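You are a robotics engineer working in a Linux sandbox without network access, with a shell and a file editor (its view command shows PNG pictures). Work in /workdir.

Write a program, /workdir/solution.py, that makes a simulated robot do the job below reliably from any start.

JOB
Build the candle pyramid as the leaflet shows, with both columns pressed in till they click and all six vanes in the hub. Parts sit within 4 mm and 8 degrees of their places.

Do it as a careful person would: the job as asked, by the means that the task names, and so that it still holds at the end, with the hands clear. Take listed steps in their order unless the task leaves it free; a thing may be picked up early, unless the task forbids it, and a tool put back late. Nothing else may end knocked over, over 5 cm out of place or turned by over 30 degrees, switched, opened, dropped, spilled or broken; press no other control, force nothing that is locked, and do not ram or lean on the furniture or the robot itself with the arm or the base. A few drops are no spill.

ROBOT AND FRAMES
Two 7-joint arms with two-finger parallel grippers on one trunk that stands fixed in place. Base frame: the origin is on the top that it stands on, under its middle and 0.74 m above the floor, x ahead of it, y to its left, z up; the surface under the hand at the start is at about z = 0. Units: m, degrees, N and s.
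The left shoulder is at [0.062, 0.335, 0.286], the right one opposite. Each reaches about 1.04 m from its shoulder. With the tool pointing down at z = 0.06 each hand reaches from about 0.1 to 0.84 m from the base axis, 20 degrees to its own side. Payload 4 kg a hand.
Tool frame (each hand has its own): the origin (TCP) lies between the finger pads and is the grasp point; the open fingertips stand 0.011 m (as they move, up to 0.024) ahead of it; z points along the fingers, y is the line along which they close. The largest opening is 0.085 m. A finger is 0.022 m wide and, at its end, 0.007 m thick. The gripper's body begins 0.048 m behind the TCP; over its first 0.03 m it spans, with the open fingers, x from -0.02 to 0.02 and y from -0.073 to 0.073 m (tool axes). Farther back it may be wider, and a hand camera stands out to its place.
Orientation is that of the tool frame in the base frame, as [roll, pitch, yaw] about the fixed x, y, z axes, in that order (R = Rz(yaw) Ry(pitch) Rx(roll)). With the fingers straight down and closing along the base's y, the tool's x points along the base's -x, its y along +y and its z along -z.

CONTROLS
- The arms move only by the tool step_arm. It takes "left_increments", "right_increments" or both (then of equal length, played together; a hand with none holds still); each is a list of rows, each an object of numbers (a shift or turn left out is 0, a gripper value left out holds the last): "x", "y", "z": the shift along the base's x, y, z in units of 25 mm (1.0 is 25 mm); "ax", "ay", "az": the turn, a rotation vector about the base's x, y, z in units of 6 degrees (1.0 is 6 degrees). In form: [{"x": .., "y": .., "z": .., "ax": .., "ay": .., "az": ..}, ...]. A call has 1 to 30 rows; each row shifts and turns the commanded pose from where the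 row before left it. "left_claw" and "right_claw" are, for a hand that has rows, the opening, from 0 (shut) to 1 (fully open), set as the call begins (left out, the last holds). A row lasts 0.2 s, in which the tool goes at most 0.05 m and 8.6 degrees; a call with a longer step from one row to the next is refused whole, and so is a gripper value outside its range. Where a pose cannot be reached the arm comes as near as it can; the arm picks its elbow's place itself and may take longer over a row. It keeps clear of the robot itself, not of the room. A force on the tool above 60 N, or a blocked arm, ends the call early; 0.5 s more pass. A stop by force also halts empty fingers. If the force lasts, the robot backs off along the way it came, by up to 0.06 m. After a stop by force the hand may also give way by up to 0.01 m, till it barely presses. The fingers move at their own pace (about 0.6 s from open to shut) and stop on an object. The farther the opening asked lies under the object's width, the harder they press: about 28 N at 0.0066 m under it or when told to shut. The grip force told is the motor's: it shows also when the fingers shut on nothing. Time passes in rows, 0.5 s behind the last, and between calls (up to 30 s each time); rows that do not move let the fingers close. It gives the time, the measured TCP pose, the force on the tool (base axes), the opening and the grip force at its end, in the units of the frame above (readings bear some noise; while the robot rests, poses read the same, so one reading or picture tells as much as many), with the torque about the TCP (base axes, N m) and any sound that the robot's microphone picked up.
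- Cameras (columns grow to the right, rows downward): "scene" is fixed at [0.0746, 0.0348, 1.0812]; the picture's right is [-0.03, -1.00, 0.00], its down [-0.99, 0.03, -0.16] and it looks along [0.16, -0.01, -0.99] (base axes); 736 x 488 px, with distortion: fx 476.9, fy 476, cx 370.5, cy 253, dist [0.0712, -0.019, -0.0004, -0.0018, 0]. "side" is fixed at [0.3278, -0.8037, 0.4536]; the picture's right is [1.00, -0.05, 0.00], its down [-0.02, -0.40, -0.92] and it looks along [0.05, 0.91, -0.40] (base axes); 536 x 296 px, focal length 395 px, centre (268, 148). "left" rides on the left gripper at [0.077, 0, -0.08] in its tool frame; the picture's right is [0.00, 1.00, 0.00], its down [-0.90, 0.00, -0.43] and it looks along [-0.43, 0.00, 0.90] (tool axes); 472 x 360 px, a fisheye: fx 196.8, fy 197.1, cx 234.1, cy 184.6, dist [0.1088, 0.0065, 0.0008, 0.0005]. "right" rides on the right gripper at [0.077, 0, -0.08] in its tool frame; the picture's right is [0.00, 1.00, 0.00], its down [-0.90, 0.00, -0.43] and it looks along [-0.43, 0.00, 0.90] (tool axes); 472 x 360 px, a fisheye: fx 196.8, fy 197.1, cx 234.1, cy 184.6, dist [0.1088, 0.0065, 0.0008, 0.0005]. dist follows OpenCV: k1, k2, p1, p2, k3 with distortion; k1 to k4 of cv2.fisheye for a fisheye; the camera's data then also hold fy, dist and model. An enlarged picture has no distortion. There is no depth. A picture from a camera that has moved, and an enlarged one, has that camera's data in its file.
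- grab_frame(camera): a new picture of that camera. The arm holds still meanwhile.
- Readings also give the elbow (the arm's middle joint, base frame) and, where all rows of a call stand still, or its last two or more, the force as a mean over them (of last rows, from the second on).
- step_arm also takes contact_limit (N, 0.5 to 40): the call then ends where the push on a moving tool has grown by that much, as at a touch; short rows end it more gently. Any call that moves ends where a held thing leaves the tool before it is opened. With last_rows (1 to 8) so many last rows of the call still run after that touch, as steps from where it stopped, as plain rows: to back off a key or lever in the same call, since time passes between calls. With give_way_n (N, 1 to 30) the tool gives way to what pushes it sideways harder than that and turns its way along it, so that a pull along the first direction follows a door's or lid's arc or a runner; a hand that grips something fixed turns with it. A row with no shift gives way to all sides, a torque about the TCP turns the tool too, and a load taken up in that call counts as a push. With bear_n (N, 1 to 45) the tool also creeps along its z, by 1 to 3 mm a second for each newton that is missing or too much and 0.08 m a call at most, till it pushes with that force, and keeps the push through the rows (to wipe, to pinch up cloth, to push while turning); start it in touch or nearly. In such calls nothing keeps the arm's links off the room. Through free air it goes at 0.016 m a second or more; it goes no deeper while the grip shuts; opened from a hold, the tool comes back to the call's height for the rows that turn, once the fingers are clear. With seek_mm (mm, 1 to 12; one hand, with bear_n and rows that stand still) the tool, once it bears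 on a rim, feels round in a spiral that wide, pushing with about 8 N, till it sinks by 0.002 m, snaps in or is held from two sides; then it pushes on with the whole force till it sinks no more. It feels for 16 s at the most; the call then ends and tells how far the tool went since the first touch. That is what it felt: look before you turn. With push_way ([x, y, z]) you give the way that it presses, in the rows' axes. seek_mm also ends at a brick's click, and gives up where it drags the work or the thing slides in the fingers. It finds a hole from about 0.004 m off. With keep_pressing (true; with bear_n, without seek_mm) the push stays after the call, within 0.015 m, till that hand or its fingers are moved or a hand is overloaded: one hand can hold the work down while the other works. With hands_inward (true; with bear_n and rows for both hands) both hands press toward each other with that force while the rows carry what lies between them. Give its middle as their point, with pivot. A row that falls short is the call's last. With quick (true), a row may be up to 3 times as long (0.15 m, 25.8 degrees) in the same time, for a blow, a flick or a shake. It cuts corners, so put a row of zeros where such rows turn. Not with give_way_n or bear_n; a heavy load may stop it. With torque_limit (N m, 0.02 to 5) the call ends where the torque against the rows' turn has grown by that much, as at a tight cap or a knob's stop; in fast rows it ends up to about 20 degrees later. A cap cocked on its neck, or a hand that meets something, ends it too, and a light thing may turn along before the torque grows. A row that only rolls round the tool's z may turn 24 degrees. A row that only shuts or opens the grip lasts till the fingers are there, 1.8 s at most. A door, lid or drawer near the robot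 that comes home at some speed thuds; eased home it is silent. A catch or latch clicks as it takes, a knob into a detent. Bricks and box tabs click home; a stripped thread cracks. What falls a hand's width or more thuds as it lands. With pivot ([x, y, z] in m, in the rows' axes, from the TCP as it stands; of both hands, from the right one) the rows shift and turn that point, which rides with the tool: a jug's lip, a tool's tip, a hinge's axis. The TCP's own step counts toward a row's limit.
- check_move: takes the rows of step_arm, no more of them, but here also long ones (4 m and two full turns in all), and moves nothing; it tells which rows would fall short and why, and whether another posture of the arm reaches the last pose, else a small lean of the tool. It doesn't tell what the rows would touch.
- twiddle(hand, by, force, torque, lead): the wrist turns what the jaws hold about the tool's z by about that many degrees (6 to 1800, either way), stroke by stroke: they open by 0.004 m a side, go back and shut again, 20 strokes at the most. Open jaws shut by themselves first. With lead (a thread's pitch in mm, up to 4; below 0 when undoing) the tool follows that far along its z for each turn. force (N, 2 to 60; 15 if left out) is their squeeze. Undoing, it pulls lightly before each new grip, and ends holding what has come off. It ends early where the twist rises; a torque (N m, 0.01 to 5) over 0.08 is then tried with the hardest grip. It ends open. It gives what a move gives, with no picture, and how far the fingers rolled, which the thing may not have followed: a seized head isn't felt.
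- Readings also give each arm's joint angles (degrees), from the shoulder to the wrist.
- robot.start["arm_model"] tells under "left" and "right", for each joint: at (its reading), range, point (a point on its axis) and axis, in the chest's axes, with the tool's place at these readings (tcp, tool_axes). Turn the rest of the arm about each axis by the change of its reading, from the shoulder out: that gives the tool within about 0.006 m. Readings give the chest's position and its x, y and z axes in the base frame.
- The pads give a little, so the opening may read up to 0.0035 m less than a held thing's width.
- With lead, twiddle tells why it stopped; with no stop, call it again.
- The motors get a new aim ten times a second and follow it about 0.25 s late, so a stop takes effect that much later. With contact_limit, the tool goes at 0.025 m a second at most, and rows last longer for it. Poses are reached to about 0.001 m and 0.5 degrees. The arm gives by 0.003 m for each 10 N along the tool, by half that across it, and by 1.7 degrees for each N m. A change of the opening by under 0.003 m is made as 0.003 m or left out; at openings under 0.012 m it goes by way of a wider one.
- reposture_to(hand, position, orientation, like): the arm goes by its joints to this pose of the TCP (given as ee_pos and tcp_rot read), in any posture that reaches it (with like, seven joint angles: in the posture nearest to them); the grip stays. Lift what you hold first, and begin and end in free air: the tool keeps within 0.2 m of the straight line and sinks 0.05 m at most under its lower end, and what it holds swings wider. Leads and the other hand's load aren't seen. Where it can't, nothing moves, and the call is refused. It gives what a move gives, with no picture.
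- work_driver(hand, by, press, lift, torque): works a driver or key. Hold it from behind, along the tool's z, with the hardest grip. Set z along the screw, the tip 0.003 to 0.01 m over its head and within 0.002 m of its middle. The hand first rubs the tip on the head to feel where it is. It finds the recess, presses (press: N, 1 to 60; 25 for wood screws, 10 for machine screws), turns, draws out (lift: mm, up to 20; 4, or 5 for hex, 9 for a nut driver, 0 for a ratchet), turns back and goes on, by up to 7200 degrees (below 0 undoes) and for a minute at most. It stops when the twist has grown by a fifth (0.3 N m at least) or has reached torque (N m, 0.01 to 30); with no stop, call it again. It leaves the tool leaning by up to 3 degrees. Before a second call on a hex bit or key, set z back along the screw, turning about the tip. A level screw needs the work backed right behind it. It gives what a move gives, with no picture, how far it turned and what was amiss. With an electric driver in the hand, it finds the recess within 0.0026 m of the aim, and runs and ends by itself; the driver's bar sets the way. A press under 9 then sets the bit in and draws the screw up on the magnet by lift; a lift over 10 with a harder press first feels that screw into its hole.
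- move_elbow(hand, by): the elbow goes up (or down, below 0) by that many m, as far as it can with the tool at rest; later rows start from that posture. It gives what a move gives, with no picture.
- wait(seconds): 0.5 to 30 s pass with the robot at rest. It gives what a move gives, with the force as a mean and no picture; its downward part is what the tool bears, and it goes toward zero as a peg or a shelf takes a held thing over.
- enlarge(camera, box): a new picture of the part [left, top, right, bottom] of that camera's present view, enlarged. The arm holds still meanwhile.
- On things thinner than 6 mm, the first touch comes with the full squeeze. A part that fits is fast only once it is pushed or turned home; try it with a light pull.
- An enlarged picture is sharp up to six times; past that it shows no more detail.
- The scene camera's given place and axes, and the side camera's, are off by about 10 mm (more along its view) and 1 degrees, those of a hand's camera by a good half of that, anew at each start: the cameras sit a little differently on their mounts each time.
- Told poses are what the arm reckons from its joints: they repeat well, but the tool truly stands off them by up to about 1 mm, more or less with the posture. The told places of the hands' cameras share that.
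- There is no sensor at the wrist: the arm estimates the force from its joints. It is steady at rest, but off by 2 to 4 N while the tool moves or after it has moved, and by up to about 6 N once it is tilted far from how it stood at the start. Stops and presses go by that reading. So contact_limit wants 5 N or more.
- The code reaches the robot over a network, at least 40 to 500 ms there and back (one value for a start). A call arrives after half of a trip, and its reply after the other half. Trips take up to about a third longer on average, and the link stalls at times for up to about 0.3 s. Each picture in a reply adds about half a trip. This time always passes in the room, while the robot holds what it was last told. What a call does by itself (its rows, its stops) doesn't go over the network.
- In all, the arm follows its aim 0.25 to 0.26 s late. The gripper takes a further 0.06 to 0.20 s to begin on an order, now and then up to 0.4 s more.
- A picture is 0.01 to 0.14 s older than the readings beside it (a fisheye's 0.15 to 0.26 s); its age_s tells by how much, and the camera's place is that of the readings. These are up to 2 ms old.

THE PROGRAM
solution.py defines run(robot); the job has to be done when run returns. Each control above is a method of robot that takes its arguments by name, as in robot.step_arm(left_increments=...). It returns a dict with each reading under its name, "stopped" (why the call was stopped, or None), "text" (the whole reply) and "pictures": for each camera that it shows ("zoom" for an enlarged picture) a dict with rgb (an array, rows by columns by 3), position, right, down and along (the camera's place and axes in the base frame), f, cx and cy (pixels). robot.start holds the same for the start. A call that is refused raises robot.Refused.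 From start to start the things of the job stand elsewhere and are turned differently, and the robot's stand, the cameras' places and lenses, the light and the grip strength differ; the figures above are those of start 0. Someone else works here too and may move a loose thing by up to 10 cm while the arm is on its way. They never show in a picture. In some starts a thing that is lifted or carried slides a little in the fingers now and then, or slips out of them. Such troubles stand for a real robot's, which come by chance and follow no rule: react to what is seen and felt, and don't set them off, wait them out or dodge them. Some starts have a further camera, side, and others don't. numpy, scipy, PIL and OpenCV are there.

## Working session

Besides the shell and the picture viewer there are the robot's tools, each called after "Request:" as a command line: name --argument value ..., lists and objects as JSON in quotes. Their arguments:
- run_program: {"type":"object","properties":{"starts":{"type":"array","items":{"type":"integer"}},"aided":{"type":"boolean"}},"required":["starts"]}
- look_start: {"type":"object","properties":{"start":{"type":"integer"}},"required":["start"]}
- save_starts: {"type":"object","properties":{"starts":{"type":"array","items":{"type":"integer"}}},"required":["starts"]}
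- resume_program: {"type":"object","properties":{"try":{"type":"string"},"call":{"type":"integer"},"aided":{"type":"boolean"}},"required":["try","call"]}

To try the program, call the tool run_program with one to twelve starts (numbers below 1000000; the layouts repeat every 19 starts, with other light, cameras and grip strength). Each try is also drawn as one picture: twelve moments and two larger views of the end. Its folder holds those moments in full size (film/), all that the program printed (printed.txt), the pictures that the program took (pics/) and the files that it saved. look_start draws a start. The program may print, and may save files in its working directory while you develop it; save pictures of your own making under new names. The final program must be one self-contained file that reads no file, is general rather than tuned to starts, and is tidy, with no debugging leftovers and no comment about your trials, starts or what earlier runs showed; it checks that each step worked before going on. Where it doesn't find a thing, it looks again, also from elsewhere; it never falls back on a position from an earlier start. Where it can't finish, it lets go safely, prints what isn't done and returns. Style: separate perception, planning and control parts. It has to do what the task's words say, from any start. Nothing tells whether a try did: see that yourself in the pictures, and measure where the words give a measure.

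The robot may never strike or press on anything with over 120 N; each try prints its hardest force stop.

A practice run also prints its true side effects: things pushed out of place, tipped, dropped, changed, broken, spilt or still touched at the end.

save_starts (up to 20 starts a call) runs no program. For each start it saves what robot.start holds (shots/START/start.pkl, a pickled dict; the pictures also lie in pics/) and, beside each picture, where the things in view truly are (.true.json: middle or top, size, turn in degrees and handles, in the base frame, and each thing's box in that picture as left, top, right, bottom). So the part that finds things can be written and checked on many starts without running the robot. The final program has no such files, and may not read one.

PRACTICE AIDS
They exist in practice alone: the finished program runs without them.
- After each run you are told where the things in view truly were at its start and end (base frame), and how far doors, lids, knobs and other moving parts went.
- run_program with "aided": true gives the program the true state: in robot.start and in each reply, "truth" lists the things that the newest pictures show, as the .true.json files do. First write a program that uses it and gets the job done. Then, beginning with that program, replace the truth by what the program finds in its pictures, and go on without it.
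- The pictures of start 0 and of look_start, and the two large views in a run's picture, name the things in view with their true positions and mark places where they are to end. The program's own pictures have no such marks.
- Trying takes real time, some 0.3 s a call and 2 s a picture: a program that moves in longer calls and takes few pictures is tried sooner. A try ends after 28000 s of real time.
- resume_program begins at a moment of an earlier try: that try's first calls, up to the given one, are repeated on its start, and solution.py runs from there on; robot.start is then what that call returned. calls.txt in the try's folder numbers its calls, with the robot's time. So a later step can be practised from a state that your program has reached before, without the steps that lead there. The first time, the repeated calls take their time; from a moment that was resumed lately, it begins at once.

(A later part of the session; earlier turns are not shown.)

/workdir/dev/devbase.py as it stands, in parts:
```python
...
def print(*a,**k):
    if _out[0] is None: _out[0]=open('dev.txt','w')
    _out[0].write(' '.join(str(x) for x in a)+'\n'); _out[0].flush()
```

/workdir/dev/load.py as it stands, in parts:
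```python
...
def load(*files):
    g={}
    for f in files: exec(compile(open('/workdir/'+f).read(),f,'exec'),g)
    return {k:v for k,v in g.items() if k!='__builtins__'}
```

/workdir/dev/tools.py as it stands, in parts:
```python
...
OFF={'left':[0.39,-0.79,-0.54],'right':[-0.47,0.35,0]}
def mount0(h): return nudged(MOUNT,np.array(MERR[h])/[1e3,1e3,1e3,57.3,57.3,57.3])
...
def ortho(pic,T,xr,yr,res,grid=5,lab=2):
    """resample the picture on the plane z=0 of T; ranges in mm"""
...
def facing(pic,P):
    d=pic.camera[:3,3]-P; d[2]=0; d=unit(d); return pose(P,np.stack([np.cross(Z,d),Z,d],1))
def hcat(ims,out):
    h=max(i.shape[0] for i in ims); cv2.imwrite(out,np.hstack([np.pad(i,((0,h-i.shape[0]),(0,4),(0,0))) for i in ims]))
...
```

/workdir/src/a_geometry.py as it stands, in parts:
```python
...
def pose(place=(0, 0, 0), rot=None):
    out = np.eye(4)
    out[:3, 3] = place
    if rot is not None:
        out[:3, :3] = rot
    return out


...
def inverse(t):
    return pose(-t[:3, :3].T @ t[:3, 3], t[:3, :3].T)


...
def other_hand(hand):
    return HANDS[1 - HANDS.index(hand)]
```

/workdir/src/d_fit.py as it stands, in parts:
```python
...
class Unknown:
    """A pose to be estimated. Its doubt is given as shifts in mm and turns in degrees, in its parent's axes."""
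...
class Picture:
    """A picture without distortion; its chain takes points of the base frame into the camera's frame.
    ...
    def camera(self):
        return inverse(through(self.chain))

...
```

```bash
cd /workdir && for f in build.py devbase.py e5.py fake.py lg.py f1.py tools.py; do echo "## $f"; cat dev/$f; done; ls runs
```

```text
## build.py
import sys,glob
src=''.join(open(f).read() for f in sorted(glob.glob('/workdir/src/*.py')))
for f in sys.argv[1:]: src+='\n\n'+open('/workdir/dev/'+f).read()
compile(src,'s','exec'); open('/workdir/solution.py','w').write(src); print(len(src.split('\n')),'lines')
## devbase.py
import pickle, time, json, traceback
np.set_printoptions(precision=3,suppress=True,linewidth=220)
LOG=[]; CALLS=[0]
_call=Rig.call
def call(self,name,**a):
    CALLS[0]+=1
    r=_call(self,name,**a)
    ex=[l for l in r['text'].split('\n') if l and not l.startswith(('left_','right_','t:','chest','left joints','right joints','stops so far'))]
    if name!='enlarge' and (ex or r['stopped']): print('  >> call',CALLS[0],name,'t=%.0f'%self.readings['t'],r['stopped'],ex)
    if name=='enlarge':
        p=dict(r['pictures']['zoom']); p['rgb']=cv2.imencode('.png',p['rgb'])[1]
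        p.update(hand=a['camera'],box=a['box'],T={h:self.tool(h) for h in HANDS},q={h:self.joints(h) for h in HANDS},opening={h:self.opening(h) for h in HANDS},t=self.readings['t'],call=CALLS[0],lens=self.lenses[a['camera']],offsets=dict(self.offsets),tag=TAG[0])
        LOG.append(p)
    return r
Rig.call=call
TAG=['']
def dd(a,b): return (difference(a,b)*[1e3,1e3,1e3,57.3,57.3,57.3]).round(2)
_out=[None]
def print(*a,**k):
    if _out[0] is None: _out[0]=open('dev.txt','w')
    _out[0].write(' '.join(str(x) for x in a)+'\n'); _out[0].flush()
## e5.py
_tr=Rig.take_route
def run(robot):
    t0=time.time(); c0=time.process_time()
    rig=Rig(robot); room=Room(find_walls(robot.start['pictures']['scene'])); m=Mover(rig,room)
    def tr(self,hand,steps,step=0.04):
        t=self.readings['t']; q0=self.joints(hand); _tr(self,hand,steps,step)
        print(hand,''.join('L' if s.ndim==2 else 'J' for s in steps),'dt %.1f'%(self.readings['t']-t),q0.round(0),self.joints(hand).round(0),self.tool(hand)[:3,3])
    Rig.take_route=tr
    try:
        for hand,left,side in (('left',.25,90),('right',.85,-90),('left',.35,0),('right',.78,0),('left',.5,170),('right',.65,-170)):
            TAG[0]='survey'
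            if not m.aim(hand,room.spot(.42,left),views_about(side,74,.46)): print('NO VIEW',hand,side); continue
            for x in (90,228):
                for y in (0,110): rig.picture(hand,[x,y,x+150,y+125])
        B=room.spot(.43,.54)
        for hand,side in (('right',-110),('right',-10),('left',110),('left',10)):
            TAG[0]='base'
            if not m.aim(hand,B,views_about(side,55,.44)): print('NO VIEW',hand,side); continue
            rig.picture_of(hand,B[None],.15)
        TAG[0]='mast'
        if m.aim('right',np.array([0,0,.15]),views_about(-35,35,.5)): rig.picture_of('right',np.array([[0,0,0],[0,0,.45]]),.1)
    except Exception: print(traceback.format_exc())
    pickle.dump((LOG,room.walls,robot.start['arm_model']),open('log.pkl','wb')); print('real %.0f cpu %.0f sim %.0f'%(time.time()-t0,time.process_time()-c0,rig.readings['t']))
## fake.py
"""offline kinematic stand-in for the robot, to test the planner"""
import pickle,sys,numpy as np
g={}; exec(compile(open('/workdir/solution.py').read(),'solution.py','exec'),g); globals().update({k:v for k,v in g.items() if k!='__builtins__'})
class Fake:
    class Refused(Exception): pass
    def __init__(s,k):
        s.start=pickle.load(open(f'/workdir/shots/{k}/start.pkl','rb')); s.r={k:v for k,v in s.start.items() if k not in('pictures','arm_model')}; s.r['text']=''; s.r['stopped']=None
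        s.arm={h:Arm(s.start['arm_model'][h],np.array(s.start['chest position'])) for h in HANDS}
    def set(s,h,q,T):
        s.r[h+'_joint angles']=q; s.r[h+'_ee_pos']=T[:3,3]; s.r[h+'_tcp_rot']=Rotation.from_matrix(T[:3,:3]).as_euler('xyz',degrees=True)
    def step_arm(s,**a):
        for h in HANDS:
            if h+'_increments' in a:
                T=pose(s.r[h+'_ee_pos'],Rotation.from_euler('xyz',s.r[h+'_tcp_rot'],degrees=True).as_matrix()); Ts=[]
                for r in a[h+'_increments']:
                    N=pose(T[:3,3]+.025*np.array([r.get(k,0) for k in 'xyz']),Rotation.from_rotvec([6*r.get(k,0) for k in('ax','ay','az')],degrees=True).as_matrix()@T[:3,:3]); Ts+=line(T,N); T=N; s.r['t']+=.2
                s.set(h,s.arm[h].follow(np.array(s.r[h+'_joint angles']),Ts)[-1],T)
                if h+'_claw' in a: s.r[h+'_opening']=a[h+'_claw']*.085
        s.r['t']+=.7; return dict(s.r)
    def reposture_to(s,hand,position,orientation,like):
        s.r['t']+=1+np.abs(np.array(like)-s.r[hand+'_joint angles']).max()/20; s.set(hand,np.array(like),s.arm[hand].tool(np.array(like))); return dict(s.r)
    def enlarge(s,camera,box): return dict(s.r,pictures={'zoom':dict(rgb=np.zeros((8,8,3),np.uint8),f=500,cx=4,cy=4)})
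if __name__=='__main__':
    import os; os.chdir('/tmp')
    for k in sys.argv[1:]: print('--',k); run(Fake(int(k)))
## lg.py
import pickle,sys,glob
from load import load
globals().update(load(*sorted(f[9:] for f in glob.glob('/workdir/src/*.py')),'dev/tools.py'))
def getlog(run):
    D=pickle.load(open(f'/workdir/runs/{run}/log.pkl','rb'))
    for p in D[0]: p['rgb']=cv2.imdecode(p['rgb'],1)
    return D
ARMS={}
def topic(p,lens=None,shift=.25,twist=.04):
    if not ARMS:
        st=pickle.load(open('/workdir/shots/0/start.pkl','rb')); ARMS.update({h:Arm(st['arm_model'][h],np.array(st['chest position'])) for h in HANDS})
    class R:
        arms=ARMS; tool=lambda s,h:p['T'][h]; joints=lambda s,h:p['q'][h]; opening=lambda s,h:p['opening'][h]
    P=Picture(p,[Unknown(np.eye(4),shift,twist),p['lens'] if lens is None else lens,inverse(p['T'][p['hand']])],p['hand'],Rig.cover(R(),p['hand'])); P.rec=p; P.rgb=p['rgb']; return P
import json
RUNS={2:'010_start2',**{k:f'011_start{k}' for k in (5,6,8,10,11,16,18)}}
NAMES={'base':'base','knob':'knob','turntable':'turntable','toadstool':'toadstool','tree':'tree','candle':'candle','bar':'bar','hub':'hub','wooden vane':'vane'}
def truth(k):
    out=[]
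    for f in glob.glob(f'/workdir/shots/{k%19}/pics/*.true.json'):
        for t in json.load(open(f))['things']:
            kind=[v for n,v in NAMES.items() if n in t['name']][0]
            if not any(norm(np.array(t['centre'])-o[1])<.002 for o in out): out.append((kind,np.array(t['centre']),t['yaw'],t['tilt']))
    return out
## f1.py
from lg import *
import resource
def survey(k,show=True):
    L,walls,_=getlog(RUNS[k]); P=[topic(p) for p in L[:28]]; room=Room(walls); t=time.time()
    mats={h:mat_colour([p for p in P if p.hand==h]) for h in HANDS}
    lo,hi=room.spot(.79,1.25),room.spot(-.03,-.04)
    V=Volume(P,mats,lo,hi,.025)
    big=[]
    for kind in('base','holder','rack'):
        pr=V.propose(kind,3); g=pr[0][1]
        th=examine(kind,g,P[::-1][:1] if kind=='base' else P,mats,shift=(9,9,.1),twist=(.1,.1,5),reach=.012); big.append(th)
    lenses,offs,sup=calibrate(P,big); t1=time.time()
    V=Volume(P,mats,lo,hi); t2=time.time()
    things=big+find_parts(V,P,mats,{k:v for k,v in KIT.items() if k not in('base','holder','rack')},big); t3=time.time()
    W=walls_round(V.places(np.argwhere(ndimage.binary_opening(V.colours[0,...,0]>150,iterations=2))))
    cl=V.clutter([(x.shape,x.pose) for x in things]+[(MAST,np.eye(4))]+[(PILLAR,pose(a.shoulder*[1,1,0])) for a in ARMS.values()])
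    print(k,'cal %.2f'%sup,'sig',(np.sqrt(np.diag(lenses['left'].spread))[:3]*1e3).round(2),'t %.0f %.0f %.0f'%(t1-t,t2-t1,t3-t2),'walls %.3f %.3f (%.3f %.3f) yaw %.1f'%(W[0][1],W[1][1],walls[0][1],walls[1][1],heading(W[0][0])),'clutter',len(cl),'MB',resource.getrusage(0).ru_maxrss//1000)
    miss={kk:n-sum(x.kind==kk for x in things) for kk,n in KIT.items()}; print('  missing',{a:b for a,b in miss.items() if b},' scores',' '.join('%s%.0f'%(x.kind[:2],100*x.score) for x in things))
    errs=[]
    for kind,c,yaw,tilt in truth(k):
        x=min([x for x in things if x.kind==kind],key=lambda x:norm(x.middle-c),default=None)
        if x is None: continue
        d=(x.middle-c)*1e3; errs.append(d)
        if norm(d)>2.5 or abs(lean(x.pose)-tilt)>4: print('   off',kind,d.round(1),'tilt %.0f/%d'%(lean(x.pose),tilt),'%.2f'%x.score)
    im=np.zeros((*V.count,3),np.float32)
    for c,col in enumerate([(60,90,60),(60,200,240),(40,70,130),(0,0,255),(0,255,0),(255,255,255)]): im=np.maximum(im,V.colours[2,...,c,None]/255*col)
    im=im.astype(np.uint8); hm=np.zeros(V.count,np.uint8)
    for p in cl[np.argsort(cl[:,2])]: cv2.circle(hm,tuple(((p[:2]-V.low)/V.CELL).round().astype(int)[::-1].tolist()),1,int(min(255,40+p[2]*760)),-1)
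    hm=cv2.applyColorMap(hm,cv2.COLORMAP_INFERNO)
    for x in things:
        for so in x.shape.solids:
            cv2.polylines(hm,[cv2.convexHull(((carry(x.pose,so.corners)[:,:2]-V.low)/V.CELL)[:,::-1].round().astype(np.int32))],True,(255,255,0),1)
    pickle.dump(([(x.kind,x.pose,x.score) for x in things],cl,W),open(f'/tmp/room{k}.pkl','wb'))
    return im[::-1,::-1],hm[::-1,::-1]
if __name__=='__main__':
    ims=[i for k in sys.argv[1:] for i in survey(int(k))]
    mont(ims,2 if len(ims)<7 else 4,'../view/a.png',1.3 if len(ims)<5 else .9)
## tools.py
import pickle,sys,os,time
sys.path.insert(0,'/workdir/dev')
from mont import mont
np.set_printoptions(precision=3,suppress=True,linewidth=200)
MOUNT=pose([0.077,0,-0.08],turn(Y,-25.5)@np.array([[0,-1,0],[1,0,0],[0,0,1.]]))
def camT(p):
    R=np.stack([p['right'],p['down'],p['along']],1); U,_,V=np.linalg.svd(R); return pose(p['position'],U@V)
def dd(a,b): return difference(a,b)*[1e3,1e3,1e3,57.3,57.3,57.3]
def overlay(pic,ss,scale=1,flip=False):
    im=cv2.resize(pic.rgb[:,:,::-1].copy(),None,fx=scale,fy=scale,interpolation=cv2.INTER_CUBIC)
    for s in ss:
        if s.picture is not pic or not len(s.points): continue
        px=pic.pixels(carry(through(s.chain),s.points))
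        try: ok=(np.abs(s.errors()[0])<1.2)&(s.weights>0.2)
        except Exception: ok=np.ones(len(px),bool)
        for (u,v),o in zip(px,ok): cv2.circle(im,(int(((u+.5)*scale-.5)*16),int(((v+.5)*scale-.5)*16)),14,(255,80,0) if o else (255,0,255),-1,cv2.LINE_AA,4)
    return im[::-1,::-1].copy() if flip else im
def refine(make,params,free,ss,unknowns,its=4,rounds=(4,3,2.5),verbose=True):
    """dev: fit shape parameters (mm or degrees) together with the unknown poses"""
    for it in range(its):
        sh=make(**params)
        mine=[s for s in ss if s.shape.name==sh.name]
        for s in mine: s.shape=sh
        fit(ss,unknowns,0,rounds)
        alt=[make(**{**params,k:params[k]+0.05}) for k in free]
        col={id(u):slice(6*k,6*k+6) for k,u in enumerate(unknowns)}; n=6*len(unknowns)
        H=np.zeros((n+len(free),)*2); g=np.zeros(n+len(free))
        for u in unknowns:
            a=col[id(u)]; I=u.weight.T@u.weight; H[a,a]+=I; g[a]+=I@difference(u.prior,u.value)
        H[n:,n:]+=np.eye(len(free))*1.0
        for s in ss:
            if not len(s.points): continue
            s.match(rounds[0])
            e,D=s.errors(); J=np.zeros((len(e),len(g)))
            for u,d in D:
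                if id(u) in col: J[:,col[id(u)]]+=d
            if s in mine:
                T=through(s.chain); p0=s.picture.pixels(carry(T,s.points))
                for k,a in enumerate(alt):
                    if not hasattr(a,'tree'): a.tree=cKDTree(np.hstack([a.points,0.003*a.outward,0.01*a.owner[:,None]]))
                    j=a.tree.query(np.hstack([s.points,0.003*sh.outward[s.index],0.01*sh.owner[s.index,None]]))[1]
                    d=a.points[j]-s.points; t=a.tangents[j]; d-=t*(d*t).sum(1)[:,None]
                    J[:,n+k]=np.clip(((s.picture.pixels(carry(T,s.points+d))-p0)*s.normals).sum(1)/0.05,-12,12)
            w=s.weights/(1+(e/(0.4*rounds[0]))**2)**2*50/(len(e)+50)/0.3
            H+=J.T@(w[:,None]*J); g+=J.T@(w*e)
        C=np.linalg.inv(H); st=-C@g
        for u in unknowns: u.value=nudged(u.value,st[col[id(u)]])
        for k,f in enumerate(free): params[f]+=float(np.clip(st[n+k],-1.5,1.5))
    sh=make(**params)
    for s in mine: s.shape=sh
    sup=fit(ss,unknowns,0,rounds)
    if verbose: print(sh.name,'support %.2f'%sup,' '.join(f'{f}={params[f]:.2f}({math.sqrt(C[n+k,n+k]):.2f})' for k,f in enumerate(free)))
    return sh
MERR={'left':[0.25,-1.28,3.2,-0.25,0.09,-0.2],'right':[3.07,-0.2,-2.8,0.36,0.05,-0.21]}
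OFF={'left':[0.39,-0.79,-0.54],'right':[-0.47,0.35,0]}
def mount0(h): return nudged(MOUNT,np.array(MERR[h])/[1e3,1e3,1e3,57.3,57.3,57.3])
def pic0(p,w=None):
    h=p['hand']; return Picture(p,[inverse(mount0(h))]+([w] if w else [])+[inverse(p['T'][h]),pose(np.array(OFF[h])*1e-3)])
def ortho(pic,T,xr,yr,res,grid=5,lab=2):
    """resample the picture on the plane z=0 of T; ranges in mm"""
    xs=np.arange(xr[0],xr[1],res); ys=np.arange(yr[1],yr[0],-res)
    G=np.stack([*np.meshgrid(xs,ys),np.zeros((len(ys),len(xs)))],-1)*1e-3
    px=pic.project(carry(T,G.reshape(-1,3))).reshape(len(ys),len(xs),2).astype(np.float32)
    im=cv2.remap(pic.rgb[:,:,::-1].copy(),px[...,0],px[...,1],cv2.INTER_CUBIC); ov=im.copy()
    for x in np.arange(math.ceil(xr[0]/grid)*grid,xr[1],grid):
        u=int(round((x-xr[0])/res)); cv2.line(ov,(u,0),(u,len(ys)),(255,255,0),1)
    for y in np.arange(math.ceil(yr[0]/grid)*grid,yr[1],grid):
        v=int(round((yr[1]-y)/res)); cv2.line(ov,(0,v),(len(xs),v),(255,255,0),1)
    im=cv2.addWeighted(im,0.75,ov,0.25,0)
    for x in np.arange(math.ceil(xr[0]/grid/lab)*grid*lab,xr[1],grid*lab): cv2.putText(im,'%g'%x,(int((x-xr[0])/res)-8,len(ys)-3),0,0.4,(255,0,0),1)
    for y in np.arange(math.ceil(yr[0]/grid/lab)*grid*lab,yr[1],grid*lab): cv2.putText(im,'%g'%y,(1,int((yr[1]-y)/res)+4),0,0.4,(255,0,0),1)
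    return im
def facing(pic,P):
    d=pic.camera[:3,3]-P; d[2]=0; d=unit(d); return pose(P,np.stack([np.cross(Z,d),Z,d],1))
def hcat(ims,out):
    h=max(i.shape[0] for i in ims); cv2.imwrite(out,np.hstack([np.pad(i,((0,h-i.shape[0]),(0,4),(0,0))) for i in ims]))
import inspect
def defaults(f): return {k:float(v.default) for k,v in inspect.signature(f).parameters.items()}
002_start1
003_start0
004_start0
005_start0
006_start0
007_start0
008_start0
008_start1
008_start2
008_start3
009_start10
009_start11
009_start16
009_start18
009_start2
009_start5
009_start6
009_start8
010_start2
011_start10
011_start11
011_start16
011_start18
011_start5
011_start6
011_start8
```

View /workdir/start0/pics/000_scene.png

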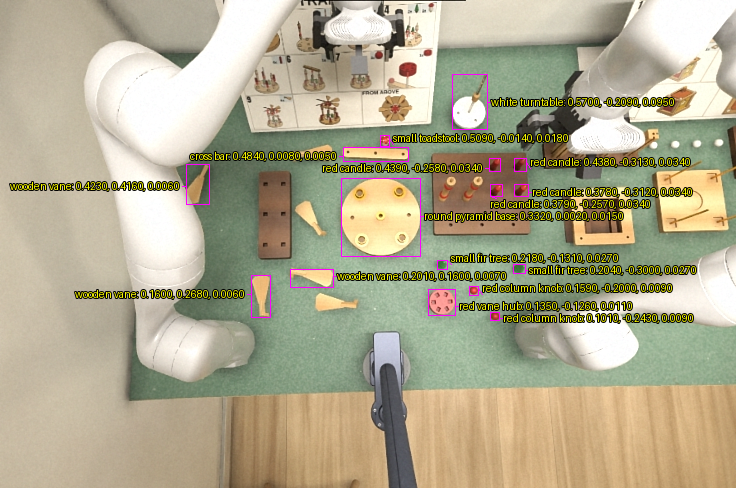

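```bash
cd /workdir && ls view runs/007_start0 runs/007_start0/pics | head -120; cat dev/e3.py dev/e4.py dev/exp.py
```

```text
runs/007_start0:
calls.txt
film
film.png
log.pkl
pics
printed.txt
solution.py

runs/007_start0/pics:
000_left.json
000_left.png
000_right.json
000_right.png
000_scene.json
000_scene.png
000_side.json
000_side.png
015_zoom.json
015_zoom.png
016_zoom.json
016_zoom.png
033_zoom.json
033_zoom.png
034_zoom.json
034_zoom.png
052_zoom.json
052_zoom.png
053_zoom.json
053_zoom.png
055_zoom.json
055_zoom.png
072_zoom.json
072_zoom.png
073_zoom.json
073_zoom.png
097_zoom.json
097_zoom.png
098_zoom.json
098_zoom.png
100_zoom.json
100_zoom.png
116_zoom.json
116_zoom.png
117_zoom.json
117_zoom.png
119_zoom.json
119_zoom.png
134_zoom.json
134_zoom.png
135_zoom.json
135_zoom.png
138_zoom.json
138_zoom.png

view:
a.png
b.png
m1.png
m2.png
m3.png
def run(robot):
    e=E(robot); e.verbose=False
    S=np.array([0.36,-0.16,0.33])
    e.trans('left',e.viewpose(S-[0,0,0.05],100,0,0.26))
    def show(name,xy,ztip,yaw,w0,length,under=False,back=True):
        T=pose([xy[0]+0.0004,xy[1]-0.0004,ztip+0.024],toolrot(yaw))
        e.claw('right',w0)
        e.go('right',pose([xy[0],xy[1],0.3],toolrot(yaw)))
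        e.go('right',shifted(T,[0,0,0.03])); e.go('right',T,step=0.015)
        print(name,'at',dd(T,e.T('right')).round(1))
        e.claw('right',0); print(' grip',e.last['right_opening'],e.last['right_finger_force'],e.last['right_wrist_force'])
        e.by('right',[0,0,0.03],step=0.01); print(' lifted',e.last['right_opening'],e.last['right_wrist_force'])
        e.go('right',shifted(T,[0,0,0.33-T[2,3]]))
        e.go('right',pose(S,toolrot(180)),still=1)
        e.zoom('left',S-[0,0,0.024+ztip-0.015],0.022 if name!='turntable' else 0.042,name)
        e.zoom('right',S-[0,0,0.024+ztip/2],0.035+ztip/3,name+'_own')
        if under:
            e.go('right',pose(S-[0,0,0.03],turn(X,40)@toolrot(180)),still=1)
            e.zoom('left',carry(e.T('right'),[0,0,0.024+ztip]),under,name+'_under')
        e.go('right',pose([xy[0],xy[1],0.33],toolrot(yaw)))
        e.go('right',shifted(T,[0,0,0.03])); e.go('right',shifted(T,[0,0,-0.002]),step=0.005,contact_limit=6)
        print(' down',dd(T,e.T('right')).round(1),e.last['right_wrist_force'])
        e.claw('right',w0)
        e.go('right',shifted(T,[0,0,0.3-T[2,3]]))
    e.rep('right',pose([0.37,-0.25,0.3],toolrot(180)))
    show('column',(0.3668,-0.1905),0.122,180,0.04,0.1)
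    show('candle',(0.379,-0.257),0.04,-160,0.035,0.06)
    show('turntable',(0.57,-0.209),0.16,180,0.03,0.19,0.05)
    show('toad',(0.509,-0.014),0.018,180,0.04,0.035)
    show('hub',(0.135,-0.126),0.008,-120,0.08,0.02,0.035) if 0 else None
    e.rep('right',pose([0.35,-0.35,0.3],toolrot(180)))
    e.dump()
    # the left hand takes the things near the right shoulder
    e.trans('right',e.viewpose(np.array([0.36,0.1,0.28]),-100,0,0.26))
    S=np.array([0.36,0.1,0.33])
    for name,xy,ztip,w0,rad in (('tree',(0.218,-0.131),0.012,0.04,0.03),('knob',(0.159,-0.2),0.005,0.04,0.015),('hub',(0.135,-0.126),0.008,0.08,0.035)):
        T=pose([xy[0]-0.0004,xy[1]+0.0008,ztip+(0.024 if name!='hub' else 0.02)],toolrot(90))
        e.claw('left',w0)
        if name=='tree': e.trans('left',pose([xy[0],xy[1],0.15],toolrot(90)))
        e.go('left',pose([xy[0],xy[1],0.15],toolrot(90)))
        e.go('left',shifted(T,[0,0,0.03])); e.go('left',T,step=0.015)
        e.claw('left',0); print(name,' grip',e.last['left_opening'],e.last['left_finger_force'],e.last['left_wrist_force'])
        e.by('left',[0,0,0.15]); e.go('left',pose(S,toolrot(180)),still=1)
        e.zoom('right',S-[0,0,0.025],rad,name); e.zoom('left',S-[0,0,0.02],0.035,name+'_own')
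        e.go('left',pose(S,turn(X,-50)@toolrot(180)),still=1)
        e.zoom('right',carry(e.T('left'),[0,0,0.025]),rad,name+'_under')
        e.go('left',shifted(T,[0,0,0.15]))
        e.go('left',shifted(T,[0,0,0.01])); e.go('left',shifted(T,[0,0,-0.002]),step=0.005,contact_limit=6)
        print(' down',dd(T,e.T('left')).round(1),e.last['left_wrist_force'])
        e.claw('left',w0); e.by('left',[0,0,0.12])
    e.dump()
def dd(a,b): return np.r_[(b[:3,3]-a[:3,3])*1e3,rotation_vector(b[:3,:3]@a[:3,:3].T)]
def run(robot):
    t0=time.time()
    e=E(robot); e.verbose=False
    tr=robot.start['truth']; tr=tr['things'] if isinstance(tr,dict) else tr
    B=np.array([t['centre'] for t in tr if 'base' in t['name']][0]); yb=B[1]
    moves=[]
    def ik(h,T):
        sw=np.arange(-40,41,10.); q,el=e.k[h].postures(T,sw)
        if q is None: return None
        sl=e.k[h].slack(q); c=np.abs(sw)[None]*0.5+np.maximum(0,25-sl)*3+1e4*(sl<2)+100*(np.abs(q[...,2])>90)+100*(np.abs(q[...,4])>90)
        i=np.unravel_index(c.argmin(),c.shape)
        return q[i] if c[i]<1e4 else None
    e.ik=ik
    def go(h,T):
        a=(np.array(e.last[h+'_joint angles']),e.T(h),e.last['t']); r=e.go(h,T,still=1)
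        moves.append((h,*a,np.array(e.last[h+'_joint angles']),e.T(h),e.last['t']))
    def tiles(h,name):
        for x in (90,228):
            for y in (0,115): e.box(h,[x,y,x+150,y+130],name)
    for h,s in (('left',1),('right',-1)):
        T=e.T(h); go(h,pose([min(T[0,3],0.45),T[1,3],0.38],T[:3,:3]))
    for h,s in (('left',1),('right',-1)) if e.T('left')[1,3]<yb+0.24 else (('right',-1),('left',1)):
        e.rep(h,pose([0.38,yb+s*0.24,0.38],toolrot(180-s*10)))
    for h in HANDS: tiles(h,'A')
    for h,s in (('left',1),('right',-1)):
        go(h,pose([0.30,yb+s*0.17,0.38],toolrot(s*90)))
    for h in HANDS: tiles(h,'B')
    e.box('scene',None,'scene') if 0 else None
    for h,s in (('left',1),('right',-1)):
        o='right' if s==1 else 'left'
        if s==1: go(o,pose([0.36,yb-0.33,0.36],toolrot(-90)))
        go(h,e.viewpose(B,s*100,50,0.38)); e.zoom(h,B,0.11,'C')
        go(h,e.viewpose(B,s*10,80,0.36)); e.zoom(h,B,0.11,'C')
        if s==1: go(h,pose([0.36,yb+0.33,0.36],toolrot(90)))
    e.dump(); pickle.dump((moves,robot.start['arm_model']),open('moves.pkl','wb')); print('real',t0,time.time()-t0)
import pickle, time, os, sys
np.set_printoptions(precision=4,suppress=True,linewidth=200)
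DOWN=np.diag([-1.,1.,-1.])
MOUNT=pose([0.077,0,-0.08],turn(Y,-25.5)@np.array([[0,-1,0],[1,0,0],[0,0,1.]]))
def toolrot(yaw,tilt=0):
    # camera side points toward heading yaw ; tilt>0 lowers the camera side
    return turn(Z,yaw+180)@turn(Y,-tilt)@DOWN
class E:
    def __init__(s,robot):
        s.r=robot; s.last=dict(robot.start); s.log=[]
        m=robot.start.get('arm_model') or pickle.load(open('/workdir/shots/0/start.pkl','rb'))['arm_model']
        s.k={h:Kinematics(m[h],np.array(robot.start['chest position'])) for h in HANDS}
    def T(s,h): return pose(s.last[h+'_ee_pos'],Rotation.from_euler('xyz',s.last[h+'_tcp_rot'],degrees=True).as_matrix())
    def upd(s,r):
        s.last.update(r)
        ex=[l for l in r['text'].split('\n') if not l.startswith(('left_','right_','t:','chest','left joints','right joints','stops so far'))]
        if ex or r['stopped']: print('  >>',r['stopped'],ex)
        return r
    def rows(s,T0,T,step=0.045,rot=8):
        d=T[:3,3]-T0[:3,3]; rv=rotation_vector(T[:3,:3]@T0[:3,:3].T)
        n=int(max(1,math.ceil(norm(d)/step),math.ceil(norm(rv)/rot)))
        return [dict(zip(['x','y','z','ax','ay','az'],[float(v) for v in list(d/n/0.025)+list(rv/n/6)]))]*n
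    def go(s,h,T,claw=None,step=0.045,still=0,**kw):
        rows=s.rows(s.T(h),T,step)+[{}]*still
        while rows:
            a={h+'_increments':rows[:30]}; rows=rows[30:]
            if claw is not None: a[h+'_claw']=claw
            r=s.upd(s.r.step_arm(**a,**kw))
            if r['stopped']: break
        return r
    def by(s,h,d,**kw): return s.go(h,shifted(s.T(h),np.array(d)),**kw)
    def claw(s,h,w,n=1): return s.upd(s.r.step_arm(**{h+'_increments':[{}]*n,h+'_claw':w/0.085}))
    def ik(s,h,T):
        sw=np.arange(-80,81,10.); q,el=s.k[h].postures(T,sw)
        if q is None: return None
        sl=s.k[h].slack(q); c=np.abs(sw)[None]*0.5+np.abs(q-np.array(s.last[h+'_joint angles'])).sum(-1)*0.1+np.maximum(0,25-sl)*3+1e4*(sl<2)
        i=np.unravel_index(c.argmin(),c.shape)
        return q[i] if c[i]<1e4 else None
    def rep(s,h,T):
        q=s.ik(h,T)
        if q is None: print('no ik',h,T[:3,3]); return False
        t=s.last['t']
        try: r=s.upd(s.r.reposture_to(hand=h,position=T[:3,3].tolist(),orientation=Rotation.from_matrix(T[:3,:3]).as_euler('xyz',degrees=True).tolist(),like=q.tolist()))
        except s.r.Refused as e: print('refused',e); return False
        if s.verbose: print('rep',h,'dt %.1f'%(r['t']-t),q.round(0),np.round(r[h+'_joint angles']-q,0),(difference(T,s.T(h))*[1e3,1e3,1e3,57,57,57]).round(1))
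        return True
    verbose=True
    def trans(s,h,T,zs=0.27):
        c=s.T(h)
        if c[2,3]<zs-0.01: s.by(h,[0,0,zs-c[2,3]])
        if not s.rep(h,shifted(T,[0,0,max(0,zs-T[2,3])])): return False
        s.go(h,T,still=1); return True
    def cam(s,h): return s.T(h)@MOUNT
    def zoom(s,h,P,radius,name):
        c=carry(inverse(s.cam(h)),P); r=np.hypot(c[0],c[1]); th=math.atan2(r,c[2]); td=th*(1+0.1088*th**2+0.0065*th**4)
        u,v=196.8*td*c[0]/r+234.1,197.1*td*c[1]/r+184.6; half=max(25,200*math.atan(radius/norm(c)))
        box=[int(max(0,u-half)),int(max(0,v-half)),int(min(472,u+half)),int(min(360,v+half))]
        return s.box(h,box,name)
    def box(s,h,box,name):
        t=time.time()
        r=s.r.enlarge(camera=h,box=box) if box else s.r.grab_frame(camera=h)
        p=dict(list(r['pictures'].values())[0]); p.update(name=name,hand=h,box=box,T={k:s.T(k) for k in HANDS},opening={k:s.last[k+'_opening'] for k in HANDS},dt=time.time()-t)
        s.log.append(p); return p
    def viewpose(s,P,yaw,elev,dist,off=8):
        # camera sits toward heading yaw of P, elev degrees above it
        R=toolrot(yaw,64.5+off-elev); d=turn(Z,yaw)@np.array([math.cos(math.radians(elev)),0,math.sin(math.radians(elev))])
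        return pose(np.array(P)+dist*d-R@MOUNT[:3,3],R)
    def look(s,h,P,yaw,elev,dist,radius,name,off=8,direct=False):
        T=s.viewpose(P,yaw,elev,dist,off)
        if direct: s.go(h,T,still=1)
        elif not s.trans(h,T): return
        return s.zoom(h,P,radius,name)
    def dump(s,f='log.pkl'): pickle.dump(s.log,open(f,'wb'))
```

```bash
cd /workdir/dev && cat mont.py load.py col.py v5.py; python3 - <<'E'
import pickle
for r in ('005','006','007'):
    L=pickle.load(open(f'/workdir/runs/{r}_start0/log.pkl','rb'))
    print(r,[(i,p['name'],p['hand'][0]) for i,p in enumerate(L)])
E
```

```text
import sys, cv2, numpy as np
def mont(files, cols, out, scale=1.0):
    ims=[cv2.imread(f) if isinstance(f,str) else f for f in files]
    ims=[cv2.resize(i,None,fx=scale,fy=scale,interpolation=cv2.INTER_AREA if scale<1 else cv2.INTER_CUBIC) for i in ims]
    h=max(i.shape[0] for i in ims); w=max(i.shape[1] for i in ims)
    rows=(len(ims)+cols-1)//cols
    M=np.zeros((rows*h,cols*w,3),np.uint8)
    for k,i in enumerate(ims):
        r,c=divmod(k,cols); M[r*h:r*h+i.shape[0],c*w:c*w+i.shape[1]]=i
    cv2.imwrite(out,M)
if __name__=='__main__':
    mont(sys.argv[4:],int(sys.argv[2]),sys.argv[1],float(sys.argv[3]))
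import glob as _g
def load(*files):
    g={}
    for f in files: exec(compile(open('/workdir/'+f).read(),f,'exec'),g)
    return {k:v for k,v in g.items() if k!='__builtins__'}
from lg import *
S=[]
for k,run in RUNS.items():
    L,walls,_=getlog(run); T=truth(k)
    for p in L[:24]:
        P=topic(p); pts=[]
        for kind,c,yaw,tilt in T:
            if kind=='base': pts+=[('wood',c+[0,0,.001]+r) for r in ring(.035,6)]
            elif kind=='vane': pts+=[('wood',c+turn(Z,yaw)@[.02,0,0])]
            elif kind in('knob','candle'): pts+=[('red',c)]
            elif kind=='hub': pts+=[('red',c+[0,0,.011])]
            elif kind=='tree': pts+=[('green',c)]
            elif kind=='turntable': pts+=[('white',c-[0,0,.066]+r) for r in ring(.015,3)]
        c=[t for t in T if t[0]=='candle'][0][1]; pts+=[('brown',np.array([c[0]-.035,c[1]+d,.018])) for d in (0,.03,-.03)]
        im=P.smooth
        g=(im[...,1]>1.05*im[...,0])&(im[...,1]>1.02*im[...,2]); idx=np.argwhere(g)
        for i in idx[np.random.default_rng(0).choice(len(idx),6)] if len(idx) else []: S.append((k,p['hand'],'mat',im[i[0],i[1]]))
        for n,q in pts:
            px=P.project(q)
            if P.shows(px): S.append((k,p['hand'],n,im[int(round(px[1])),int(round(px[0]))]))
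pickle.dump(S,open('/tmp/S.pkl','wb'))
COL=dict(mat=(120,200,120),green=(0,90,0),wood=(0,190,255),brown=(40,70,120),red=(0,0,255),white=(255,120,0))
im=np.full((560,1600,3),255,np.uint8)
for k,h,n,c in S:
    r,g,b=c+2; a1=(r-g); a2=(r+g)/2-b; hue=math.degrees(math.atan2(a2,a1*.866)); sat=1-min(r,g,b)/max(r,g,b)
    x=int((hue+40)%360*3.2)
    cv2.circle(im,(x,int(550-sat*540)),2,COL[n],-1); cv2.circle(im,(x+800,int(550-max(r,g,b)*2.1)),2,COL[n],-1)
for hue in range(-40,210,20):
    for o in(0,800): cv2.putText(im,str(hue),(int((hue+40)*3.2)+o-8,555),0,.4,(0,0,0))
for s in range(0,11): cv2.putText(im,'%.1f'%(s/10),(0,int(550-s*54)),0,.4,(0,0,0)); cv2.putText(im,str(s*25),(800,int(550-s*25*2.1)),0,.4,(0,0,0))
cv2.imwrite('../view/a.png',im)
for k in RUNS:
    for h in HANDS:
        print(k,h[0],*[n+str(np.median([c for kk,hh,nn,c in S if (kk,hh,nn)==(k,h,n)],0).round().astype(int)) for n in('mat','white','brown') if any((kk,hh,nn)==(k,h,n) for kk,hh,nn,c in S)])
from load import load
globals().update(load('src/a_geometry.py','src/b_shapes_core.py','src/d_fit.py','dev/tools.py'))
L=pickle.load(open('/workdir/runs/006_start0/log.pkl','rb'))
W=[Unknown(np.eye(4),0.3,0.04) for p in L]
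P=[pic0(p,w) for p,w in zip(L,W)]
def vane(sw=8,sh=8,sb=4,sl=32,pw=7.6,pl=11,x0=25,w0=7.2,x1=80,w1=20,x2=88,w2=12,th=1.6,pitch=30,bz=4,rise=0):
    return Shape('vane',[block((-sb,sl),(-sw/2,sw/2),(0,sh),'wood'),block((-pw/2,pw/2),(-pw/2,pw/2),(-pl,0),'wood'),
       prism([(x,s*w) for x,w in((x0,w0),(x1,w1),(x2,w2)) for s in(1,-1)],-th/2,th/2,'wood',pose([0,0,bz*MM],turn(Y,-rise)@turn(X,pitch)))])
pr=defaults(vane); sh=vane(**pr)
def search(idx,c,yaws):
    best=None
    for yaw in yaws:
      for roll in(-25,-38):
        R=turn(Z,yaw)@turn(Y,6)@turn(X,roll); T=pose(np.array(c)-R@[0.042,0,0.003],R)
        u=Unknown(T,8,15); ss=[Sighting(P[i],sh,[u]) for i in idx]; fit(ss,[u],0.015); s=fit(ss,[u],0.004,(10,7,5,3))
        if best is None or s>best[0]: best=(s,u,ss)
    print(idx,best[0],Rotation.from_matrix(best[1].value[:3,:3]).as_euler('xyz',degrees=True)); return best[1:]
u1,s1=search([4,5,6,7],[.201,.16,.007],[-102]); u2,s2=search([0,2],[.322,.165,.007],range(20,50,8)); u3,s3=search([3],[.48,.16,.007],range(-120,-59,10))
ss=s1+s2; U=[u1,u2]+W[:8]
refine(vane,pr,list(pr),ss,U,its=5,rounds=(8,5)); sh=refine(vane,pr,list(pr),ss,U,its=5)
for u in(u1,u2): print(Rotation.from_matrix(u.value[:3,:3]).as_euler('xyz',degrees=True),u.value[:3,3],[carry(u.value,s.corners)[:,2].min()*1e3 for s in sh.solids])
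print((sh.corners.max(0)-sh.corners.min(0))*1e3)
mont([overlay(P[i],ss,1,True) for i in(0,2,5,6)],4,'../view/a.png',0.8)
def hub(R=27.6,h=22,hr=18,hw=9): return Shape('hub',[turned([(R,0),(R,h)],'red',sides=48)],[square_hole(x,y,h,hw,60*k) for k,(x,y,_) in enumerate(ring(hr,6))])
def bar(l=152,w=24,h=10,c=6,hx=64,hw=7,mw=8): return Shape('bar',[prism(oblong(l,w,c),0,h,'wood')],[round_hole(0,0,h,mw),round_hole(hx,0,h,hw),round_hole(-hx,0,h,hw)])
def rack(l=190,w=70,h=16,c=6,hx=70,hy=18,hw=9): return Shape('rack',[prism(oblong(l,w,c),0,h,'brown')],[square_hole(a*hx,b*hy,h,hw) for a in(-1,0,1) for b in(-1,1)])
out=[]
for f,idx,T in((hub,[9,11],pose([.135,-.126,0],turn(Z,92))),(bar,[13,14],pose([.484,.008,0],turn(Z,-94))),(rack,[12],pose([.34,.245,0],turn(Z,0)))):
    pr=defaults(f); sh=f(**pr); u=Unknown(T,[5,5,.3],[.05,.05,5]); ss=[Sighting(P[i],sh,[u]) for i in idx]; U=[u]+[W[i] for i in idx]
    fit(ss,U,0.02); refine(f,pr,list(pr),ss,U,its=6,rounds=(9,6)); refine(f,pr,list(pr),ss,U,its=4); print(u.value[:3,3],heading(u.value[:3,0]))
    out+=[overlay(P[i],ss,1,True) for i in idx[-1:]]
out.append(ortho(P[16],pose([.38,-.22,.019]),(-110,110),(-130,130),0.5,10,2))
hcat(out,'../view/b.png')
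005 [(0, 'base', 'l'), (1, 'base', 'l'), (2, 'base', 'l'), (3, 'base', 'l'), (4, 'base', 'l'), (5, 'base', 'l'), (6, 'base', 'l'), (7, 'base', 'l'), (8, 'base_again', 'l'), (9, 'fing85', 'l'), (10, 'fing40', 'l'), (11, 'fing14', 'l'), (12, 'fing0', 'l'), (13, 'base', 'r'), (14, 'base', 'r'), (15, 'base', 'r'), (16, 'base', 'r'), (17, 'base', 'r'), (18, 'base', 'r'), (19, 'base', 'r'), (20, 'base', 'r'), (21, 'fing85', 'r'), (22, 'fing40', 'r'), (23, 'fing14', 'r'), (24, 'fing0', 'r')]
006 [(0, 'vane3', 'l'), (1, 'vane3', 'l'), (2, 'vane3', 'l'), (3, 'vane4', 'l'), (4, 'vane1', 'l'), (5, 'vane1', 'l'), (6, 'vane1', 'l'), (7, 'vane1', 'l'), (8, 'tree', 'l'), (9, 'hub', 'l'), (10, 'knob', 'l'), (11, 'hub', 'l'), (12, 'rack', 'l'), (13, 'bar', 'l'), (14, 'bar', 'l'), (15, 'toad', 'l'), (16, 'holder', 'l'), (17, 'holder', 'l'), (18, 'column', 'l'), (19, 'candle', 'l'), (20, 'turntable', 'l'), (21, 'grip180_40', 'l'), (22, 'arm180', 'l'), (23, 'grip-90_85', 'l'), (24, 'grip-90_10', 'l'), (25, 'arm-90', 'l'), (26, 'pads', 'l')]
007 [(0, 'column', 'l'), (1, 'column_own', 'r'), (2, 'candle', 'l'), (3, 'candle_own', 'r'), (4, 'turntable', 'l'), (5, 'turntable_own', 'r'), (6, 'turntable_under', 'l'), (7, 'toad', 'l'), (8, 'toad_own', 'r'), (9, 'tree', 'r'), (10, 'tree_own', 'l'), (11, 'tree_under', 'r'), (12, 'knob', 'r'), (13, 'knob_own', 'l'), (14, 'knob_under', 'r'), (15, 'hub', 'r'), (16, 'hub_own', 'l'), (17, 'hub_under', 'r')]
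```

```bash
cd /workdir/dev && cat > sh1.py <<'E'
from lg import *
L=pickle.load(open('/workdir/runs/007_start0/log.pkl','rb'))
def pic(p):
    h=p['hand']; P=Picture(p,[Unknown(np.eye(4),1,.1),inverse(mount0(h)),inverse(p['T'][h]),pose(np.array(OFF[h])*1e-3)],h); P.rgb=p['rgb']; return P
ims=[]
for i,xr,yr,res in ((9,(-16,16),(-45,22),.1),(7,(-16,16),(-50,10),.1),(12,(-16,16),(-45,10),.1),(0,(-25,25),(-160,10),.25),(2,(-15,15),(-70,10),.12)):
    p=L[i]; P=pic(p); T=p['T'][other_hand(p['hand'])]
    ims.append(ortho(P,facing(P,T[:3,3]),xr,yr,res,5,1 if res<.2 else 2))
hcat(ims,'../view/a.png')
E
python3 sh1.py
```

```text
(no output)
```

View /workdir/view/a.png

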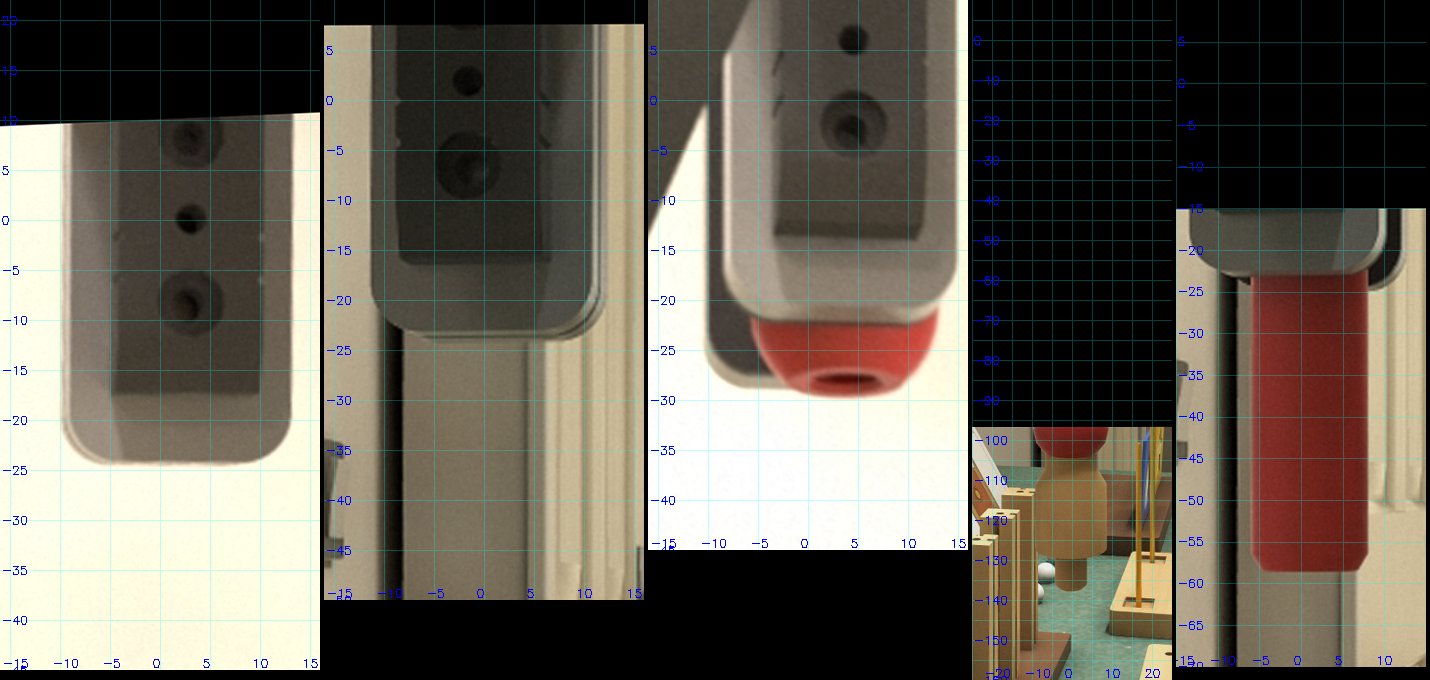

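```bash
cd /workdir/dev && grep -v '^  >>' ../runs/007_start0/printed.txt | cut -c1-160 | head -40; grep '^  >>' ../runs/007_start0/printed.txt | cut -c1-260 | head; cat > sh2.py <<'E'
from lg import *
L=pickle.load(open('/workdir/runs/006_start0/log.pkl','rb'))
def pic(p):
    h=p['hand']; P=Picture(p,[Unknown(np.eye(4),1,.1),inverse(mount0(h)),inverse(p['T'][h]),pose(np.array(OFF[h])*1e-3)],h); P.rgb=p['rgb']; return P
ims=[]
for i,c,xr,yr,res in ((8,(.218,-.131,0),(-16,16),(-8,62),.1),(15,(.509,-.014,0),(-16,16),(-8,50),.1),(10,(.159,-.2,0),(-16,16),(-8,30),.1),(18,(.3668,-.1905,0),(-25,25),(0,175),.25),(20,(.57,-.209,0),(-45,45),(-20,200),.32)):
    p=L[i]; P=pic(p); print(i,P.camera[:3,3]-c)
    ims.append(ortho(P,facing(P,np.array(c)),xr,yr,res,5,1 if res<.2 else 2))
hcat(ims,'../view/a.png')
E
python3 sh2.py
```

```text
column at [-0.8 -0.3  0.1 -0.   0.1  0.1]
 grip 0.018 27.6 [0.5, -0.8, 1.8]
 lifted 0.018 [-1.3, -1.4, -0.6]
 down [ 0.5 -0.3  0.2 -0.2  0.   0. ] [-3.0, 0.6, 1.7]
candle at [ 0.5  0.4 -0.9  0.1 -0.3 -0.1]
 grip 0.0139 28.0 [-1.0, 0.0, -1.3]
 lifted 0.0139 [0.4, -0.9, 0.9]
 down [ 1.   0.1 -0.4 -0.1  0.2  0.2] [-1.2, -2.1, 5.4]
turntable at [-0.7  0.  -0.6 -0.1 -0.2 -0. ]
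 grip 0.006 25.9 [0.3, -0.2, 1.3]
 lifted 0.006 [0.2, -1.2, -1.2]
 down [ 0.2 -0.2 -2.2 -0.1 -0.2 -0.1] [0.3, -2.1, -0.2]
toad at [  9.1 -27.2 133.5   0.4  -0.1  -0.5]
 grip 0.0 22.0 [-0.2, 0.1, 0.1]
 lifted 0.0 [-1.7, -1.7, 1.8]
 down [-12.8 -20.  125.7   1.3  -0.4  -1.2] [1.5, -0.4, -0.1]
refused it found no way there; nothing moved
tree  grip 0.0 19.5 [-3.3, 4.0, -0.6]
 down [ 27.8  25.5 125.2 -11.7   3.3   9.6] [-1.5, 3.9, 0.6]
knob  grip 0.0187 27.6 [-0.9, 2.0, 0.4]
 down [ 0.1  0.2 -1.3  0.2  0.1  0.2] [-1.0, 0.9, 1.1]
hub  grip 0.0552 26.8 [-1.8, 1.1, 0.6]
 down [-0.2 -1.   0.2  0.2 -0.3  0.5] [-0.5, 1.9, 1.5]
  >> stopped in row 7 (right hand): the force on the tool changed by as much as was asked; the commanded pose now lies on the row's line, as far along as the tool got ["stopped in row 7 (right hand): the force on the tool changed by as much as was asked; the c
  >> None ['right hand out of reach, approached as far as the arm can: row 4 (row 4: joint 1 at its end (1 is at the shoulder); short by 0.015 m and 0.0 degrees)']
  >> None ['right hand out of reach, approached as far as the arm can: row 3 (row 3: joint 1 at its end (1 is at the shoulder); short by 0.021 m and 1.0 degrees)']
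  >> None ['right hand out of reach, approached as far as the arm can: row 3 (row 3: joint 1 at its end (1 is at the shoulder); short by 0.011 m and 0.0 degrees)']
  >> None ['right hand out of reach, approached as far as the arm can: row 1 (row 1: joint 1 at its end (1 is at the shoulder); short by 0.043 m and 1.0 degrees)']
  >> None ['right hand out of reach, approached as far as the arm can: row 4 (row 4: joint 1 at its end (1 is at the shoulder); short by 0.014 m and 0.0 degrees)']
  >> None ['right hand out of reach, approached as far as the arm can: row 3 (row 3: joint 1 at its end (1 is at the shoulder); short by 0.034 m and 1.0 degrees)']
  >> None ['right hand out of reach, approached as far as the arm can: row 9 (row 9: joint 1 at its end (1 is at the shoulder); short by 0.006 m and 1.0 degrees)']
  >> None ['right hand out of reach, approached as far as the arm can: row 7 (row 7: joint 1 at its end (1 is at the shoulder); short by 0.006 m and 1.0 degrees)']
  >> None ['right hand out of reach, approached as far as the arm can: row 1 (row 1: joint 1 at its end (1 is at the shoulder); short by 0.033 m and 1.0 degrees)']
8 [0.09  0.159 0.102]
15 [-0.208  0.089  0.141]
10 [0.149 0.228 0.102]
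18 [-0.211  0.16   0.225]
20 [-0.414  0.178  0.225]
```

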